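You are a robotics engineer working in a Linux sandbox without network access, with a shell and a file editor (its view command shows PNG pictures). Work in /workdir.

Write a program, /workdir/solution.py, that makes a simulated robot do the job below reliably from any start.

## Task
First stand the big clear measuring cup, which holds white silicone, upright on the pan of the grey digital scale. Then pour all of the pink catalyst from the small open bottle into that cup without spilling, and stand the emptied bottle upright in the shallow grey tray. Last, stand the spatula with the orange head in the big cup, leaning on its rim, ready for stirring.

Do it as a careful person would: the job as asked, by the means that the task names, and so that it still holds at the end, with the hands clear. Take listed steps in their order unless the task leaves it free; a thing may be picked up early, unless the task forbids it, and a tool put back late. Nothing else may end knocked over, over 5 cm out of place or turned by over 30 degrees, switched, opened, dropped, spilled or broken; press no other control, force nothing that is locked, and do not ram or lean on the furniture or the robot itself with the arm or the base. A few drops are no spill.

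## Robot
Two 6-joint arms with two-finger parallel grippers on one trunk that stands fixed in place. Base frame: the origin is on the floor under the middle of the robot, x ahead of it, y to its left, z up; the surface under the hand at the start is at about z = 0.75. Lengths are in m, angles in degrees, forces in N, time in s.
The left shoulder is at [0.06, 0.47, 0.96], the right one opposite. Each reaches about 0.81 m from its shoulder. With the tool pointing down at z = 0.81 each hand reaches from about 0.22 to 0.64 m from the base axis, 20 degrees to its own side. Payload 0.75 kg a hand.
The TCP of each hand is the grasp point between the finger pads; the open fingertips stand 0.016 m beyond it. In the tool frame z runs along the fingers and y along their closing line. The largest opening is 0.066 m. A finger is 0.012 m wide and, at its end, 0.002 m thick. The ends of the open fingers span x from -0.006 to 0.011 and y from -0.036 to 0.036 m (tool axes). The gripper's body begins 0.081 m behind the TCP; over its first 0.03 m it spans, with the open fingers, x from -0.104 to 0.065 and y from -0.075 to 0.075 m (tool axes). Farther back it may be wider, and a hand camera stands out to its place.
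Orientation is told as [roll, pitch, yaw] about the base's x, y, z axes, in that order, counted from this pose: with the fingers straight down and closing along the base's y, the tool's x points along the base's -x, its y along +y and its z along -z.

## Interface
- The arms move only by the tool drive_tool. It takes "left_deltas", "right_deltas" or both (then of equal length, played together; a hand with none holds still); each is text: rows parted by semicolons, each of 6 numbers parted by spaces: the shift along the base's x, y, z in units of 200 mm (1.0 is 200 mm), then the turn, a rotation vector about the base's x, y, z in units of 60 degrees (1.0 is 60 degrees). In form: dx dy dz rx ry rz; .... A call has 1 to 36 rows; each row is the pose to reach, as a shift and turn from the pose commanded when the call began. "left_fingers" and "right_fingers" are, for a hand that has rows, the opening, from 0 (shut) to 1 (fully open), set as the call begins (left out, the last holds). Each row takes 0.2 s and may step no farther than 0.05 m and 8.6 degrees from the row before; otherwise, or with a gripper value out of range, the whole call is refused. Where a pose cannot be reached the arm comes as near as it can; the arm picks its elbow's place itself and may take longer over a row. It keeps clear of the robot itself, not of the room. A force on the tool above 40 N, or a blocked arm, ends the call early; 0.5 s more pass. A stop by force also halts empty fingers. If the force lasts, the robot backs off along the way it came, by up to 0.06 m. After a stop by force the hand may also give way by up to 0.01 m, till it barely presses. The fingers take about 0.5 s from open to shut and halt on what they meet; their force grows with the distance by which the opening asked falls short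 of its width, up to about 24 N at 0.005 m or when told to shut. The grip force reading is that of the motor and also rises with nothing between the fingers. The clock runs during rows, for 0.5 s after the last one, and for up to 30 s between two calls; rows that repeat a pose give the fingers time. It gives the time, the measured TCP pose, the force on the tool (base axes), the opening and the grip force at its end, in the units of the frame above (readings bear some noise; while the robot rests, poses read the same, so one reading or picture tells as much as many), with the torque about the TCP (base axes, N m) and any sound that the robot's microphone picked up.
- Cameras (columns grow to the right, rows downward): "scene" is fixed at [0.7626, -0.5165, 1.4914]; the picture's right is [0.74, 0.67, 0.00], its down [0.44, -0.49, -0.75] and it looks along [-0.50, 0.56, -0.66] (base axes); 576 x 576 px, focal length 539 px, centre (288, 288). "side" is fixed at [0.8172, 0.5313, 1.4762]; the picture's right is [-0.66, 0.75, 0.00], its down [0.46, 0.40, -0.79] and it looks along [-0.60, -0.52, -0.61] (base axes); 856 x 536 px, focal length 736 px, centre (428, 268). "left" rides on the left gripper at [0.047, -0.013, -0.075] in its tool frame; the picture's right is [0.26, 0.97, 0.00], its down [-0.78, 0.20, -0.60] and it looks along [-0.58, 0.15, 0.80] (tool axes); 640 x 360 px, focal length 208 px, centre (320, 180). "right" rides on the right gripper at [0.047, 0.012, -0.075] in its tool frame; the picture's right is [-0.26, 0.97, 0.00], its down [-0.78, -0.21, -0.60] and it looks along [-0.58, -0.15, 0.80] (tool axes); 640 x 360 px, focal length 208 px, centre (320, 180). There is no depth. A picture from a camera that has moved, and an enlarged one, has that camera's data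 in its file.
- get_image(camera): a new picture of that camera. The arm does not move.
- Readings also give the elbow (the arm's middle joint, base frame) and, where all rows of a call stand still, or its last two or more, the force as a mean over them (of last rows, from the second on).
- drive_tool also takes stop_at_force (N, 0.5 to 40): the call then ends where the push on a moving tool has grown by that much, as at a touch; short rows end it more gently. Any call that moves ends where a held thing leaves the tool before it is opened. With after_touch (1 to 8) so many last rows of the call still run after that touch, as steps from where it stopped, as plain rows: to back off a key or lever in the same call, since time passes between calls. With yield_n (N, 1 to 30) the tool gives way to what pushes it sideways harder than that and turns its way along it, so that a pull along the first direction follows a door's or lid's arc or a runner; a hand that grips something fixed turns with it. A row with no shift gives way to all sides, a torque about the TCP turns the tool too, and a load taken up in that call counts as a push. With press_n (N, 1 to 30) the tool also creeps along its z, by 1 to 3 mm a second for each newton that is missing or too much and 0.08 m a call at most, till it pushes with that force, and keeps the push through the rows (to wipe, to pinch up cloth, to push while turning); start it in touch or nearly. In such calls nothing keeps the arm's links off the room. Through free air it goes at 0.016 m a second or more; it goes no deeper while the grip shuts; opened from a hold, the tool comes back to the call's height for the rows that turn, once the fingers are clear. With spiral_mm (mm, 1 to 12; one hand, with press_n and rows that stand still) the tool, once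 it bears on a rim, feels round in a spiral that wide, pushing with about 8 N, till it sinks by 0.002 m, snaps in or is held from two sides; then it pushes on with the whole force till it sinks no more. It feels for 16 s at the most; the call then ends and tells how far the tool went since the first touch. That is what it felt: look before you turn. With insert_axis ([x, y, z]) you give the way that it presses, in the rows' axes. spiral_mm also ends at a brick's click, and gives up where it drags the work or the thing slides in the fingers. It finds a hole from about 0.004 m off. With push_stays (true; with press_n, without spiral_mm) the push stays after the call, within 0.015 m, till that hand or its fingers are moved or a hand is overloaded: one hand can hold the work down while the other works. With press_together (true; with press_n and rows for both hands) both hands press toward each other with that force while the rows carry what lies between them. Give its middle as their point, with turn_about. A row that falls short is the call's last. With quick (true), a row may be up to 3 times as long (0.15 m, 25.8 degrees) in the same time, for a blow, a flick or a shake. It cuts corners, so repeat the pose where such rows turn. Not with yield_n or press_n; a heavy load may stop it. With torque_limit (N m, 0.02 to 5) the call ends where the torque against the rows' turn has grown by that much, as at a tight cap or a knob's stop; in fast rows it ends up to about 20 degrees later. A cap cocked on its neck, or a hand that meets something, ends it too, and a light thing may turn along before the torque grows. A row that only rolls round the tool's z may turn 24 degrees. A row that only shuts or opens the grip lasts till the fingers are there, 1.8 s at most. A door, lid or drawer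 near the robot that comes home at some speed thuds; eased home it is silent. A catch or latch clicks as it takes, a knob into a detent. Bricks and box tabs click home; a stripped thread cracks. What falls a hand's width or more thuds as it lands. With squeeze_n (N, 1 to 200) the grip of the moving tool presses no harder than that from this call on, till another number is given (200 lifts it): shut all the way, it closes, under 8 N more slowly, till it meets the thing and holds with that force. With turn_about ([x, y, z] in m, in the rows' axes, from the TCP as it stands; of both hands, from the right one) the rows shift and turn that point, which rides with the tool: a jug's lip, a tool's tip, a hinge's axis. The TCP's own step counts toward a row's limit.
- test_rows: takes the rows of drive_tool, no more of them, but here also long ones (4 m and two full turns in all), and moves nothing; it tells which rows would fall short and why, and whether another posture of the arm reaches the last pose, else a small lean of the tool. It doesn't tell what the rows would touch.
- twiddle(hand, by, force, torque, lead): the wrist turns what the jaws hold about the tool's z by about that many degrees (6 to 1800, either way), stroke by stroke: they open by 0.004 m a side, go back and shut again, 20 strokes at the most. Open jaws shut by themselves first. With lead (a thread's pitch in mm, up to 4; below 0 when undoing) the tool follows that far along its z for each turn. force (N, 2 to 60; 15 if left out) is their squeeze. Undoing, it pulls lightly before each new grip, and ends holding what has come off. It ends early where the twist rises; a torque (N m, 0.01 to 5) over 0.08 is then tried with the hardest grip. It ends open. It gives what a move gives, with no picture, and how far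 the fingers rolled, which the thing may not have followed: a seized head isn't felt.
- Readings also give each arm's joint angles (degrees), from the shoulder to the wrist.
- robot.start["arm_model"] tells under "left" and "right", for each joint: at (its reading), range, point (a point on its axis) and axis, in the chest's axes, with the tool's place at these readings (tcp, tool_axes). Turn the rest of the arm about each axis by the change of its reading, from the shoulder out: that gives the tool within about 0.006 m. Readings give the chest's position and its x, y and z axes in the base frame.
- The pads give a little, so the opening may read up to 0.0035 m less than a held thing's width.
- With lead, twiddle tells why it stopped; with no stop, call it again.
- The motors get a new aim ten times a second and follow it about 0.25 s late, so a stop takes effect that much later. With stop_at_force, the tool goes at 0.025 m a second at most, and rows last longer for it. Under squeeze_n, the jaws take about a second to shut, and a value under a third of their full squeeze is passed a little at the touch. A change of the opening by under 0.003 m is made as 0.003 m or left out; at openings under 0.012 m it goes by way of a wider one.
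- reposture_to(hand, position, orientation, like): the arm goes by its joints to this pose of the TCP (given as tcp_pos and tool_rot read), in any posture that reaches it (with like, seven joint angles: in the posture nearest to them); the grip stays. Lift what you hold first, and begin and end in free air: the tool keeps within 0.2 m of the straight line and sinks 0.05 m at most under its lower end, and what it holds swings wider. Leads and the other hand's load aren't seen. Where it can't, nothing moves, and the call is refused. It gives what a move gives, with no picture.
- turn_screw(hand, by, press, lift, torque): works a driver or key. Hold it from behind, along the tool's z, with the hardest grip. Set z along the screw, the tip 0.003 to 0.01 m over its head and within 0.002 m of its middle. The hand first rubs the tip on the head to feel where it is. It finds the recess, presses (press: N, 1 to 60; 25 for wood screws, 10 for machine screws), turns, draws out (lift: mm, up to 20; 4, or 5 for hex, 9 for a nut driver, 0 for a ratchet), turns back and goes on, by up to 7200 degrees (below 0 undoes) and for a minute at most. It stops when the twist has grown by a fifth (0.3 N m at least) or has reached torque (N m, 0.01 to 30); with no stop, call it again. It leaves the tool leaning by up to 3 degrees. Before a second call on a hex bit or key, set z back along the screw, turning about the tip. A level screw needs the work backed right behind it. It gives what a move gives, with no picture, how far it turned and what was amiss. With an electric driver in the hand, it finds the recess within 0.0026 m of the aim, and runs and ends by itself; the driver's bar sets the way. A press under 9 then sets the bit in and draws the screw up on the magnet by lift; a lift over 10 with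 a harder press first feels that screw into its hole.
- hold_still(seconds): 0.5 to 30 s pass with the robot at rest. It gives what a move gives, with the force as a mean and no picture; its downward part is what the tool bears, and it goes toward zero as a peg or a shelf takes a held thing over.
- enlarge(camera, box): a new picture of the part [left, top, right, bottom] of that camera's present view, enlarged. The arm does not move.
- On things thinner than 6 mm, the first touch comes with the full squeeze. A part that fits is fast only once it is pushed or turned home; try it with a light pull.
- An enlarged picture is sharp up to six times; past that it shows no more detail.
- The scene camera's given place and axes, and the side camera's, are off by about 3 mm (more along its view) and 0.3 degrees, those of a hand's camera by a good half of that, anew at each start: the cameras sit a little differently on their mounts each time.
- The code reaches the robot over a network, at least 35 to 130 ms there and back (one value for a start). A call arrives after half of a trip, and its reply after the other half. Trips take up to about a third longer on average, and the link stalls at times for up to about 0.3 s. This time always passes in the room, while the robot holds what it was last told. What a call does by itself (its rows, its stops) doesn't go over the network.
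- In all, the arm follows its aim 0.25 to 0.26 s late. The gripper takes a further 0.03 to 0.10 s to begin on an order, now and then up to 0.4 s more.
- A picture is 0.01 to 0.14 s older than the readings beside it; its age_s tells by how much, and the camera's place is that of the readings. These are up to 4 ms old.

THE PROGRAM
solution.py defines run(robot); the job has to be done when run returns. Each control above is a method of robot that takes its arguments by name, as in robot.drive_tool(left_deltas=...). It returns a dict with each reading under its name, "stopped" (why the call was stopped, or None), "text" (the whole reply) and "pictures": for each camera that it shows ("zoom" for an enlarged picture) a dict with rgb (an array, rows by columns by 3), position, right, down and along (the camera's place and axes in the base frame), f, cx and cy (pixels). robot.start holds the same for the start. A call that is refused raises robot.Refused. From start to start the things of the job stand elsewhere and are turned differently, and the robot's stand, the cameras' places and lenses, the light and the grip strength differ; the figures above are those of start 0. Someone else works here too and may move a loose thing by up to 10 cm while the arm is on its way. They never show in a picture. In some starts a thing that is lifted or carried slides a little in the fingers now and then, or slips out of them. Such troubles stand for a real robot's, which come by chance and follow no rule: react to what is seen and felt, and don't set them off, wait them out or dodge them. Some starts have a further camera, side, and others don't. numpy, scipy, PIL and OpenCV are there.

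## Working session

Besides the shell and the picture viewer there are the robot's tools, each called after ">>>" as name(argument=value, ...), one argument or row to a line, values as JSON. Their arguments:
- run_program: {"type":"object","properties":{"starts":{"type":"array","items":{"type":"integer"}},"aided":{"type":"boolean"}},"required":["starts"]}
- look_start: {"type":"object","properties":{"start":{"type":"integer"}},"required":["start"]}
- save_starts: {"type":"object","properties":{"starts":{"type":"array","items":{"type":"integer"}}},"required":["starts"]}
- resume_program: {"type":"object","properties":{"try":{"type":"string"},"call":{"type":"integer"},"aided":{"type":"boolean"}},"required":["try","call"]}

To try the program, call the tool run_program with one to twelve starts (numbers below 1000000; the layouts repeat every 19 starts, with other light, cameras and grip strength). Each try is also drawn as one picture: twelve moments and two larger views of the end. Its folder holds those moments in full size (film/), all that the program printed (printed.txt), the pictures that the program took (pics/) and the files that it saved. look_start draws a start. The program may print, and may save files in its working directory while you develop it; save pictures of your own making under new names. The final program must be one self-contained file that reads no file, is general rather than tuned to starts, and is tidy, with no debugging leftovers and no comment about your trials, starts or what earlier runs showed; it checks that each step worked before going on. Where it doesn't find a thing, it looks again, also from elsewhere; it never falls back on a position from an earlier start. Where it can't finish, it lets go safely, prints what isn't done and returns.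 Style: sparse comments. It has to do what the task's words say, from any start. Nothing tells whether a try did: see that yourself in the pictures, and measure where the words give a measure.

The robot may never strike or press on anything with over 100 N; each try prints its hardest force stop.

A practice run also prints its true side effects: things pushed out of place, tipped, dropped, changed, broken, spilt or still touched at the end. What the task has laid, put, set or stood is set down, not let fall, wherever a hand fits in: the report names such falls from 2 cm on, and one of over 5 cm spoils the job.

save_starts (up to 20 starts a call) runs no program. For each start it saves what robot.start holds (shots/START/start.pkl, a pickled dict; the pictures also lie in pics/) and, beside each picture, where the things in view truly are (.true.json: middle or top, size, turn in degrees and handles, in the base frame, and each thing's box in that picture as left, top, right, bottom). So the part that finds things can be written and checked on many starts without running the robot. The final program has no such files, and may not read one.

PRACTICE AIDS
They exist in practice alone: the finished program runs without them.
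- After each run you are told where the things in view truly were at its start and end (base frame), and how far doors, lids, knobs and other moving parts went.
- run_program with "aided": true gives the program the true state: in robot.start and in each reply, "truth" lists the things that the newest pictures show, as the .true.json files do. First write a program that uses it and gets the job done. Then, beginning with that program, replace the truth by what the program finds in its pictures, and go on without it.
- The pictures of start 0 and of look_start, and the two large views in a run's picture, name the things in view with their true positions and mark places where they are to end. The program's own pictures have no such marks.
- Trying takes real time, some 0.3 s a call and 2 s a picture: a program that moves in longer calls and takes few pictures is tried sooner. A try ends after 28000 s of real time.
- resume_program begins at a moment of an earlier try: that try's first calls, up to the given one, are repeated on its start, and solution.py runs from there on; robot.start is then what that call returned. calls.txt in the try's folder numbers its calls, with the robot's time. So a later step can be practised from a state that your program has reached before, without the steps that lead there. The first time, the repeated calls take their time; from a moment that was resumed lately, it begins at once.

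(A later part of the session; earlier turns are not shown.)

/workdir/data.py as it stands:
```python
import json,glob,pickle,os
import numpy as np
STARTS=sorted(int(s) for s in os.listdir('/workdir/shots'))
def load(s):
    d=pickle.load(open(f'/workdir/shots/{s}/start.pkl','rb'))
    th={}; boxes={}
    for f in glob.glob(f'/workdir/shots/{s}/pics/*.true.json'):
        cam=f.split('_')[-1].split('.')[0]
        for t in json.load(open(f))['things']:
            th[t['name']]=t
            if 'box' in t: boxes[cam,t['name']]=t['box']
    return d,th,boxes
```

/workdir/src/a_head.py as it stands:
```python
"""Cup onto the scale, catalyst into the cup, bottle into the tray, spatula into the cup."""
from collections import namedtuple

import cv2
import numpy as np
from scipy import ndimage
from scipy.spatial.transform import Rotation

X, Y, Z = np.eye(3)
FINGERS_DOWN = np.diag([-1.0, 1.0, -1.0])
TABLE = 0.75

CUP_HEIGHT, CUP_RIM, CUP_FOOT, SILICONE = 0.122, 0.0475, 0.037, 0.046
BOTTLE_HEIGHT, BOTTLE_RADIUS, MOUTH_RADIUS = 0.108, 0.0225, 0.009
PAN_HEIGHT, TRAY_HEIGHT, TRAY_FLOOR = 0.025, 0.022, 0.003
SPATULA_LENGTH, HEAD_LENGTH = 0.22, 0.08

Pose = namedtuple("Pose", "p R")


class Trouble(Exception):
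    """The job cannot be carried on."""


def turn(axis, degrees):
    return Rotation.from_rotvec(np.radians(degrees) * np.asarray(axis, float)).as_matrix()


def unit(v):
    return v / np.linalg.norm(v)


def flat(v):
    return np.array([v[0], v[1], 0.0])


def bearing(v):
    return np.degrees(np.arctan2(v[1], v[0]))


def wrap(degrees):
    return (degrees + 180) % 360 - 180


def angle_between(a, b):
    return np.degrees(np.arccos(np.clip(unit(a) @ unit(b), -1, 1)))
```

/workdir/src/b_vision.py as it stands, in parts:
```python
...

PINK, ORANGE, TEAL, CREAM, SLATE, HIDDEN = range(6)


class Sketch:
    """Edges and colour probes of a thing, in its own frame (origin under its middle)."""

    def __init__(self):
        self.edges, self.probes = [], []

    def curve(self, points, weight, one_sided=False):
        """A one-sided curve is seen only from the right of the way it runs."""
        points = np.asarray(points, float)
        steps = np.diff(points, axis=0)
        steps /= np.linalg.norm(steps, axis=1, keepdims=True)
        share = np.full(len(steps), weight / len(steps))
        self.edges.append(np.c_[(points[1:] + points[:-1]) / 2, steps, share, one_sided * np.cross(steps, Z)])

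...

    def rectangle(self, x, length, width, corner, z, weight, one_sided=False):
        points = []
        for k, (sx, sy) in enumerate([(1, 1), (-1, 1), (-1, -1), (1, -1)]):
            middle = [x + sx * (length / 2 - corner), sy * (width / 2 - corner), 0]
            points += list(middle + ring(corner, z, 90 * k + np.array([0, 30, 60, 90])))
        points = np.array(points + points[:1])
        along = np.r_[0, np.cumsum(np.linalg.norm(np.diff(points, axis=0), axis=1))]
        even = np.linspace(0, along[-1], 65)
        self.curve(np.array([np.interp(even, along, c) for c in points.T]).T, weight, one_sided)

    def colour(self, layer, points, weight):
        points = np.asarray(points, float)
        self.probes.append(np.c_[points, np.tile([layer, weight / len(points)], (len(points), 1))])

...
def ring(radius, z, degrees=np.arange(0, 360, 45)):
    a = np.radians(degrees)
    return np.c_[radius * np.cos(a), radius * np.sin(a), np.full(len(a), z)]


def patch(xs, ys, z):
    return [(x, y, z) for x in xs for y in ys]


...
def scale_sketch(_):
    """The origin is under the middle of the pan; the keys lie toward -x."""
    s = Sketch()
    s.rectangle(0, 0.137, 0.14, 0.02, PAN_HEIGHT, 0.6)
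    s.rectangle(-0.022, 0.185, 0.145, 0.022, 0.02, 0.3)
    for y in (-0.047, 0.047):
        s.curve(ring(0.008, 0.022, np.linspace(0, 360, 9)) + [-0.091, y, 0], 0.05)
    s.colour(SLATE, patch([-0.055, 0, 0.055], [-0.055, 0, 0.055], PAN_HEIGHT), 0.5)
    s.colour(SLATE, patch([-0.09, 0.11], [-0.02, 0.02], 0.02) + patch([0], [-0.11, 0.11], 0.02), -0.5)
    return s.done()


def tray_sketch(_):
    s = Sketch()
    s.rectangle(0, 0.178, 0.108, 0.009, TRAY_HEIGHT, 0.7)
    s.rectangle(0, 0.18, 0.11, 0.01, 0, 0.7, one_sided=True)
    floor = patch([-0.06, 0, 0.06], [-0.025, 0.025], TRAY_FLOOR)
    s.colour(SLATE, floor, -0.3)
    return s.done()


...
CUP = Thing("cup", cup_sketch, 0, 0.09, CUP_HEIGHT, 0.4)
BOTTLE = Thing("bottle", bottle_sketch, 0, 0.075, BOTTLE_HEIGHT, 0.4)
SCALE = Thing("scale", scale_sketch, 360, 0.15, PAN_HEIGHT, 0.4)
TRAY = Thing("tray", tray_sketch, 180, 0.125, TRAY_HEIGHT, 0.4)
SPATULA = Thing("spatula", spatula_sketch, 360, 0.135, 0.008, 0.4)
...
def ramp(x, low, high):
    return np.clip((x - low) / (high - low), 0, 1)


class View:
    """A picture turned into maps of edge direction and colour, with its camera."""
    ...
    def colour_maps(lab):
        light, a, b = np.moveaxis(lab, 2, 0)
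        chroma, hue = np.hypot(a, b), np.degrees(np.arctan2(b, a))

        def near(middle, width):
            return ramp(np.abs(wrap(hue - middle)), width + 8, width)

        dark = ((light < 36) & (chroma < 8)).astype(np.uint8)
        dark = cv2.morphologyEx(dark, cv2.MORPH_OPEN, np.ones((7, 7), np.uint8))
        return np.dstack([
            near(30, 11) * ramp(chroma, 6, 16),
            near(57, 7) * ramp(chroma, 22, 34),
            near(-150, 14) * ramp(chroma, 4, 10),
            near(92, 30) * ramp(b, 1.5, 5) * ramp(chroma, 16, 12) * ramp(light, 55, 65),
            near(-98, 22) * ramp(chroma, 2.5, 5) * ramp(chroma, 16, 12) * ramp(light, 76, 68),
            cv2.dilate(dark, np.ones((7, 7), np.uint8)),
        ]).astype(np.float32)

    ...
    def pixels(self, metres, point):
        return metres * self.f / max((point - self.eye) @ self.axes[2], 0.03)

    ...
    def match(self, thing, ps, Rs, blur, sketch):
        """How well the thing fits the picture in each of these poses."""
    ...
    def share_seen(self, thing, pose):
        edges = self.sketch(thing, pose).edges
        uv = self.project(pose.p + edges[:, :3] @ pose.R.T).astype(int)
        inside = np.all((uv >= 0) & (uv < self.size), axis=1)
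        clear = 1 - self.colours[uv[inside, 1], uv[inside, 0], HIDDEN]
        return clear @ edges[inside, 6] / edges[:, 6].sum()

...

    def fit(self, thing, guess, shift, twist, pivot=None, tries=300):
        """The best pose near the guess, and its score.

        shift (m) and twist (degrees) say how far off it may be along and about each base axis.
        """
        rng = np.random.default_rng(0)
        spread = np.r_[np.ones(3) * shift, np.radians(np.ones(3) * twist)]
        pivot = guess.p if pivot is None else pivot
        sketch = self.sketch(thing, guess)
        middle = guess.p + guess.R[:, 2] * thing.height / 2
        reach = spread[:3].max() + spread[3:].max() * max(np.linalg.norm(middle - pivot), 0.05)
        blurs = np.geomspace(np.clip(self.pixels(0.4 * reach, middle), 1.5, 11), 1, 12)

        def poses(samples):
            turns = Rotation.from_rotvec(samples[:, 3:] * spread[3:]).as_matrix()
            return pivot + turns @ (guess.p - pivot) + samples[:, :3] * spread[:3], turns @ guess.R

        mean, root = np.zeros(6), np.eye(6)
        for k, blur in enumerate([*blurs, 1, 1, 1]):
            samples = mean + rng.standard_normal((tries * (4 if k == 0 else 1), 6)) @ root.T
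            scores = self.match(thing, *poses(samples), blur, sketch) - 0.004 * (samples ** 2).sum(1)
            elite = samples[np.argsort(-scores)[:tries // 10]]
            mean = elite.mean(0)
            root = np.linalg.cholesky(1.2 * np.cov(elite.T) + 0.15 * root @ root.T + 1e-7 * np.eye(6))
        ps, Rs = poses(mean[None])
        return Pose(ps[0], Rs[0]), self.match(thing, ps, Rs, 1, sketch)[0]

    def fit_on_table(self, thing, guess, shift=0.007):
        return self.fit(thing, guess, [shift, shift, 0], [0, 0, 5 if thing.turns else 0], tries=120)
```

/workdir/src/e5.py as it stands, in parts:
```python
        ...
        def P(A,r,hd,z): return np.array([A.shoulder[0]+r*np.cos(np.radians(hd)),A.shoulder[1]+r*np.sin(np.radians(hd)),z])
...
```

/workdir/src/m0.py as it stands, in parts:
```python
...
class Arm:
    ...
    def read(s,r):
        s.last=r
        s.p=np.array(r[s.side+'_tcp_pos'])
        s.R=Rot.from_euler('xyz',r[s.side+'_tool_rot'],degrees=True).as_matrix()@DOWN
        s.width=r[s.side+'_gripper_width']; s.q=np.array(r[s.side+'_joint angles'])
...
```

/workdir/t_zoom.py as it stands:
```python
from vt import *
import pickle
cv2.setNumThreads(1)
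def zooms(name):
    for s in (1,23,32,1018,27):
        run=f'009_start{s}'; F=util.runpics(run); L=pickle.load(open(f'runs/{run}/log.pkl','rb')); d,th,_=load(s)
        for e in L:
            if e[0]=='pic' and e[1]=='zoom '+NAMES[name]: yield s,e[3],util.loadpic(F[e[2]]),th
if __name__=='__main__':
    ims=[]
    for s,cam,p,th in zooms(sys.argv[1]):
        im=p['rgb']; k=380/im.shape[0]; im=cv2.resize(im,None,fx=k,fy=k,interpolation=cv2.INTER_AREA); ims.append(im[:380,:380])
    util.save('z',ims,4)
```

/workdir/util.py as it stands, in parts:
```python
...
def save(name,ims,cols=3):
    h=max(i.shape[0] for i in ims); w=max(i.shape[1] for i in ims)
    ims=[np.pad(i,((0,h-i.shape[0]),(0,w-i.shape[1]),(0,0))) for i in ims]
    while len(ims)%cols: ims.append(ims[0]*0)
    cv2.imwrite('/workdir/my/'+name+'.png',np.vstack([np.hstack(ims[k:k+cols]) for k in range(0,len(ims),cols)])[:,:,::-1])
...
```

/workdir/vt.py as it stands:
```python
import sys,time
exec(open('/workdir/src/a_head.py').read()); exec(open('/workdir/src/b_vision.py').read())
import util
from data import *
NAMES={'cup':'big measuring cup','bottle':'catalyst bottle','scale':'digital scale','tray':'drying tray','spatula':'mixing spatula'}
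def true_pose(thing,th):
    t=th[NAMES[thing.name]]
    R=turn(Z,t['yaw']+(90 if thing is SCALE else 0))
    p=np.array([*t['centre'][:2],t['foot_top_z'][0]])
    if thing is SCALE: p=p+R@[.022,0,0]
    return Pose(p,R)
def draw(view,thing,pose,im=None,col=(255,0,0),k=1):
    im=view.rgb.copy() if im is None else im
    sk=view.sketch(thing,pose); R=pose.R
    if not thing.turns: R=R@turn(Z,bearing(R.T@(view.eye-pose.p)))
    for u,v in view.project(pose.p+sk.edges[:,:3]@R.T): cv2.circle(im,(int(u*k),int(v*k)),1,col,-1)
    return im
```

```bash
cd /workdir && python - <<'E'
import re
s=open('src/b_vision.py').read()
s=s.replace("PINK, ORANGE, TEAL, CREAM, SLATE, HIDDEN = range(6)","PINK, ORANGE, TEAL, CREAM, SLATE, TINTED, RIDGE, HIDDEN = range(8)")
s=s.replace('''    def rectangle(self, x, length, width, corner, z, weight, one_sided=False):
        points = []
        for k, (sx, sy) in enumerate([(1, 1), (-1, 1), (-1, -1), (1, -1)]):
            middle = [x + sx * (length / 2 - corner), sy * (width / 2 - corner), 0]
            points += list(middle + ring(corner, z, 90 * k + np.array([0, 30, 60, 90])))
        points = np.array(points + points[:1])
        along = np.r_[0, np.cumsum(np.linalg.norm(np.diff(points, axis=0), axis=1))]
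        even = np.linspace(0, along[-1], 65)
        self.curve(np.array([np.interp(even, along, c) for c in points.T]).T, weight, one_sided)

''','')
s=s.replace('''def patch(xs, ys, z):''','''def rectangle(length, width, corner, z):
    points = []
    for k, (sx, sy) in enumerate([(1, 1), (-1, 1), (-1, -1), (1, -1)]):
        middle = [sx * (length / 2 - corner), sy * (width / 2 - corner), 0]
        points += list(middle + ring(corner, z, 90 * k + np.array([0, 30, 60, 90])))
    points = np.array(points + points[:1])
    along = np.r_[0, np.cumsum(np.linalg.norm(np.diff(points, axis=0), axis=1))]
    return np.array([np.interp(np.linspace(0, along[-1], 65), along, c) for c in points.T]).T


def patch(xs, ys, z):''')
s=s.replace('''    s.rectangle(0, 0.137, 0.14, 0.02, PAN_HEIGHT, 0.6)
    s.rectangle(-0.022, 0.185, 0.145, 0.022, 0.02, 0.3)''','''    s.curve(rectangle(0.137, 0.14, 0.02, PAN_HEIGHT), 0.6)
    s.curve(rectangle(0.185, 0.145, 0.022, 0.02) - 0.022 * X, 0.3)''')
s=s.replace('''    s.rectangle(0, 0.178, 0.108, 0.009, TRAY_HEIGHT, 0.7)
    s.rectangle(0, 0.18, 0.11, 0.01, 0, 0.7, one_sided=True)
    floor = patch([-0.06, 0, 0.06], [-0.025, 0.025], TRAY_FLOOR)
    s.colour(SLATE, floor, -0.3)
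''','''    rim = rectangle(TL, TW, TC, TRAY_HEIGHT)
    s.curve(rim, 0.7)
    s.curve(rectangle(TL+TF, TW+TF, TC, 0), 0.5, one_sided=True)
    s.colour(RIDGE, rim[1:], 0.5)
    s.colour(TINTED, patch([-0.06, 0, 0.06], [-0.025, 0.025], TRAY_FLOOR), -0.5)
''')
s=s.replace('''        return np.dstack([
            near(30, 11)''','''        ridge = cv2.morphologyEx(light, cv2.MORPH_TOPHAT, np.ones((7, 7), np.uint8))
        return np.dstack([
            near(30, 11)''')
s=s.replace('''            cv2.dilate(dark,''','''            ramp(chroma, 5, 9),
            ramp(ridge, 1.5, 6),
            cv2.dilate(dark,''')
s=s.replace("class Sketch:","TL,TW,TC,TF=.178,.108,.009,0\nclass Sketch:",1)
open('src/b_vision.py','w').write(s)
E
cat > t_tray.py <<'E'
import vt
from vt import *
from t_zoom import zooms
np.set_printoptions(precision=2,suppress=True,linewidth=200)
V=[(View(p),true_pose(TRAY,th)) for s,c,p,th in zooms('tray')]
for dims in [(.178,.108,.009,0),(.178,.108,.009,-.004),(.178,.108,.009,.002),(.176,.106,.009,0),(.179,.109,.009,0),(.178,.108,.007,0),(.178,.108,.011,0)]:
    vt.TL,vt.TW,vt.TC,vt.TF=dims
    r=[v.fit_on_table(TRAY,T,.012) for v,T in V]
    print(dims,np.array([s for _,s in r]),np.mean([s for _,s in r]).round(3),np.array([np.linalg.norm(P.p-T.p)*1000 for (P,_),(v,T) in zip(r,V)]).round(0))
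vt.TL,vt.TW,vt.TC,vt.TF=.178,.108,.009,0
util.save('z',[cv2.resize(draw(v,TRAY,v.fit_on_table(TRAY,T,.012)[0]),None,fx=.7,fy=.7)[:400,:500] for v,T in V[:6]],3)
E
python t_tray.py
```

```text
(0.178, 0.108, 0.009, 0) [0.94 1.11 1.   1.13 0.83 0.97 0.57 1.11 0.74 0.91] 0.931 [ 4.  4. 10.  4.  4.  3. 22.  5.  6.  2.]
(0.178, 0.108, 0.009, -0.004) [0.88 1.07 1.02 1.05 0.81 0.97 0.57 0.84 0.7  0.87] 0.88 [ 4.  4. 11.  4.  4.  2. 22.  7.  6.  2.]
(0.178, 0.108, 0.009, 0.002) [0.92 1.09 0.98 1.16 0.82 0.99 0.88 1.12 0.72 0.93] 0.96 [ 4.  4. 10.  5.  4.  2.  4.  5.  6.  2.]
(0.176, 0.106, 0.009, 0) [0.88 0.8  0.93 0.85 0.63 0.82 0.54 0.74 0.61 0.88] 0.768 [ 5.  6. 10.  4.  4.  3. 23.  7.  5.  2.]
(0.179, 0.109, 0.009, 0) [0.83 1.09 0.84 1.12 0.78 0.92 0.87 1.08 0.84 0.83] 0.92 [ 4.  4. 10.  5.  4.  2.  4.  5.  6.  1.]
(0.178, 0.108, 0.007, 0) [0.95 1.12 0.98 1.13 0.83 0.98 0.56 1.12 0.79 0.91] 0.934 [ 4.  4. 10.  4.  4.  2. 22.  5.  6.  2.]
(0.178, 0.108, 0.011, 0) [0.94 1.07 0.99 1.1  0.8  0.96 0.58 0.81 0.7  0.9 ] 0.882 [ 5.  4. 10.  4.  4.  2. 22.  7.  6.  2.]
```

View /workdir/my/z.png

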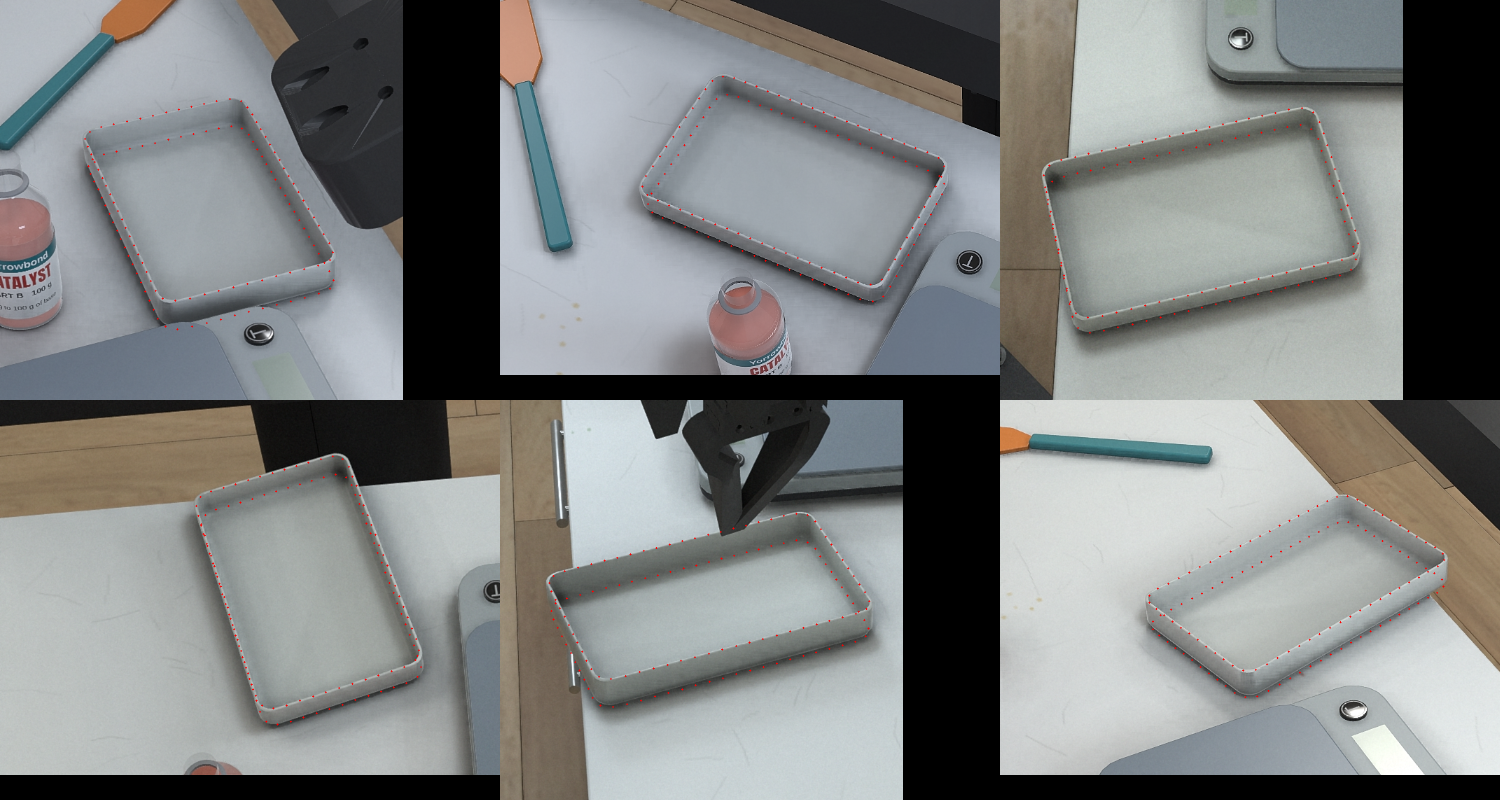

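```bash
cd /workdir && python - <<'E'
s=open('src/b_vision.py').read()
s=s.replace("TL,TW,TC,TF=.178,.108,.009,0\n","").replace("rectangle(TL, TW, TC, TRAY_HEIGHT)","rectangle(0.178, 0.108, 0.008, TRAY_HEIGHT)").replace("rectangle(TL+TF, TW+TF, TC, 0)","rectangle(0.18, 0.11, 0.009, 0)")
i=s.index("    def fit(self")
s=s[:i]+'''    def fit(self, thing, guess, shift, twist, pivot=None, tries=300):
        """The best pose near the guess, and its score.

        shift (m) and twist (degrees) say how far off it may be along and about each base axis.
        """
        rng = np.random.default_rng(0)
        spread = np.r_[np.ones(3) * shift, np.radians(np.ones(3) * twist)]
        pivot = guess.p if pivot is None else pivot
        sketch = self.sketch(thing, guess)
        middle = guess.p + guess.R[:, 2] * thing.height / 2
        reach = spread[:3].max() + spread[3:].max() * max(np.linalg.norm(middle - pivot), 0.05)
        finest = np.clip(self.pixels(0.0006, middle), 1, 2)

        def poses(samples):
            turns = Rotation.from_rotvec(samples[:, 3:] * spread[3:]).as_matrix()
            return pivot + turns @ (guess.p - pivot) + samples[:, :3] * spread[:3], turns @ guess.R

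        def scores(samples, blur):
            return self.match(thing, *poses(samples), blur, sketch) - 0.004 * (samples ** 2).sum(1)

        def narrow_down(coarsest, first):
            mean, root = np.zeros(6), np.eye(6)
            for k, blur in enumerate([*np.geomspace(coarsest, finest, 11), finest, finest, finest]):
                samples = mean + rng.standard_normal((tries if k else first, 6)) @ root.T
                elite = samples[np.argsort(-scores(samples, blur))[:tries // 10]]
                mean = elite.mean(0)
                root = np.linalg.cholesky(1.2 * np.cov(elite.T) + 0.15 * root @ root.T + 1e-7 * np.eye(6))
            return mean

        results = np.array([narrow_down(np.clip(self.pixels(share * reach, middle), 1.5, limit), count * tries)
                            for share, limit, count in ((0.4, 11, 4), (0.2, 6, 8), (0.1, 3, 16))])
        ps, Rs = poses(results[[scores(results, finest).argmax()]])
        return Pose(ps[0], Rs[0]), self.match(thing, ps, Rs, finest, sketch)[0]

    def fit_on_table(self, thing, guess, shift=0.012):
        return self.fit(thing, guess, [shift, shift, 0], [0, 0, 5 if thing.turns else 0], tries=120)
'''
open('src/b_vision.py','w').write(s)
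E
cat > t_zfit.py <<'E'
from vt import *
from t_zoom import zooms
np.set_printoptions(precision=2,suppress=True,linewidth=200)
rng=np.random.default_rng(1)
for thing in (TRAY,BOTTLE,CUP,SCALE,SPATULA):
    V=[(View(p),true_pose(thing,th)) for s,c,p,th in zooms(thing.name)]
    t0=time.time(); sc=[];er=[]
    for k in range(3):
        r=[v.fit_on_table(thing,Pose(T.p+turn(Z,rng.uniform(0,360))@X*.02,T.R@turn(Z,rng.uniform(-4,4)))) for v,T in V]
        sc.append([s for _,s in r]); er.append([np.linalg.norm(P.p-T.p)*1000 for (P,_),(v,T) in zip(r,V)])
    print(thing.name,'%.2fs'%((time.time()-t0)/3/len(V)),'min',np.min(sc,0),'max',np.max(sc,0),'\n   err',np.max(er,0).round(0),'seen',np.array([v.share_seen(thing,T) for v,T in V]))
    print('   false',np.array([v.fit_on_table(thing,Pose(T.p+turn(Z,rng.uniform(0,360))@X*.07,T.R))[1] for v,T in V]))
E
python t_zfit.py
```

```text
tray 0.19s min [0.88 1.04 0.92 1.11 0.77 0.93 0.84 1.07 0.72 0.88] max [0.88 1.04 0.92 1.11 0.77 0.93 0.84 1.07 0.72 0.88] 
   err [ 4.  4. 10.  5.  4.  2.  4.  5.  6.  2.] seen [0.97 0.96 0.96 0.97 0.83 1.   0.91 0.98 0.73 1.  ]
   false [0.64 0.71 0.92 1.11 0.5  0.52 0.47 0.7  0.47 0.88]
bottle 0.12s min [0.98 0.88 0.78 0.92 0.97 1.02 1.03 1.12 0.89 1.  ] max [0.98 0.88 0.78 0.92 0.97 1.02 1.03 1.12 0.89 1.  ] 
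   err [ 3.  4. 10.  4.  3.  2.  4.  4.  8.  1.] seen [1.   1.   1.   1.   1.   1.   0.99 1.   1.   1.  ]
   false [0.21 0.88 0.   0.01 0.97 1.02 0.16 0.12 0.1  1.  ]
cup 0.14s min [0.57 0.74 0.6  0.61 0.41 0.53 0.56 0.76 0.57 0.63] max [0.57 0.74 0.6  0.61 0.41 0.53 0.56 0.77 0.57 0.63] 
   err [ 2.  4. 15.  3.  6.  4.  3.  7. 11.  1.] seen [0.93 1.   1.   0.98 0.57 0.86 0.98 1.   1.   0.94]
   false [0.57 0.74 0.6  0.04 0.4  0.34 0.08 0.77 0.41 0.64]
scale 0.15s min [1.12 1.18 1.03 1.07 0.64 1.09 1.13 1.19 1.   1.17] max [1.12 1.18 1.03 1.07 0.64 1.09 1.13 1.19 1.   1.17] 
   err [ 3.  4. 12.  4.  5.  2.  4.  4. 10.  1.] seen [0.96 0.96 0.98 0.97 0.51 1.   0.9  0.92 0.8  0.96]
   false [1.12 0.65 0.46 1.04 0.51 1.06 1.12 0.63 1.   1.14]
spatula 0.12s min [1.75 1.74 0.87 1.63 1.86 1.8  1.9  1.91 1.32 1.78] max [1.75 1.76 0.87 1.65 1.86 1.8  1.9  1.93 1.32 1.81] 
   err [ 7.  5. 11.  4.  3.  1.  5.  4.  4.  3.] seen [1.   1.   0.45 1.   1.   1.   1.   1.   0.64 1.  ]
   false [1.73 1.75 0.02 1.63 1.86 1.83 1.42 1.75 1.28 1.77]
```

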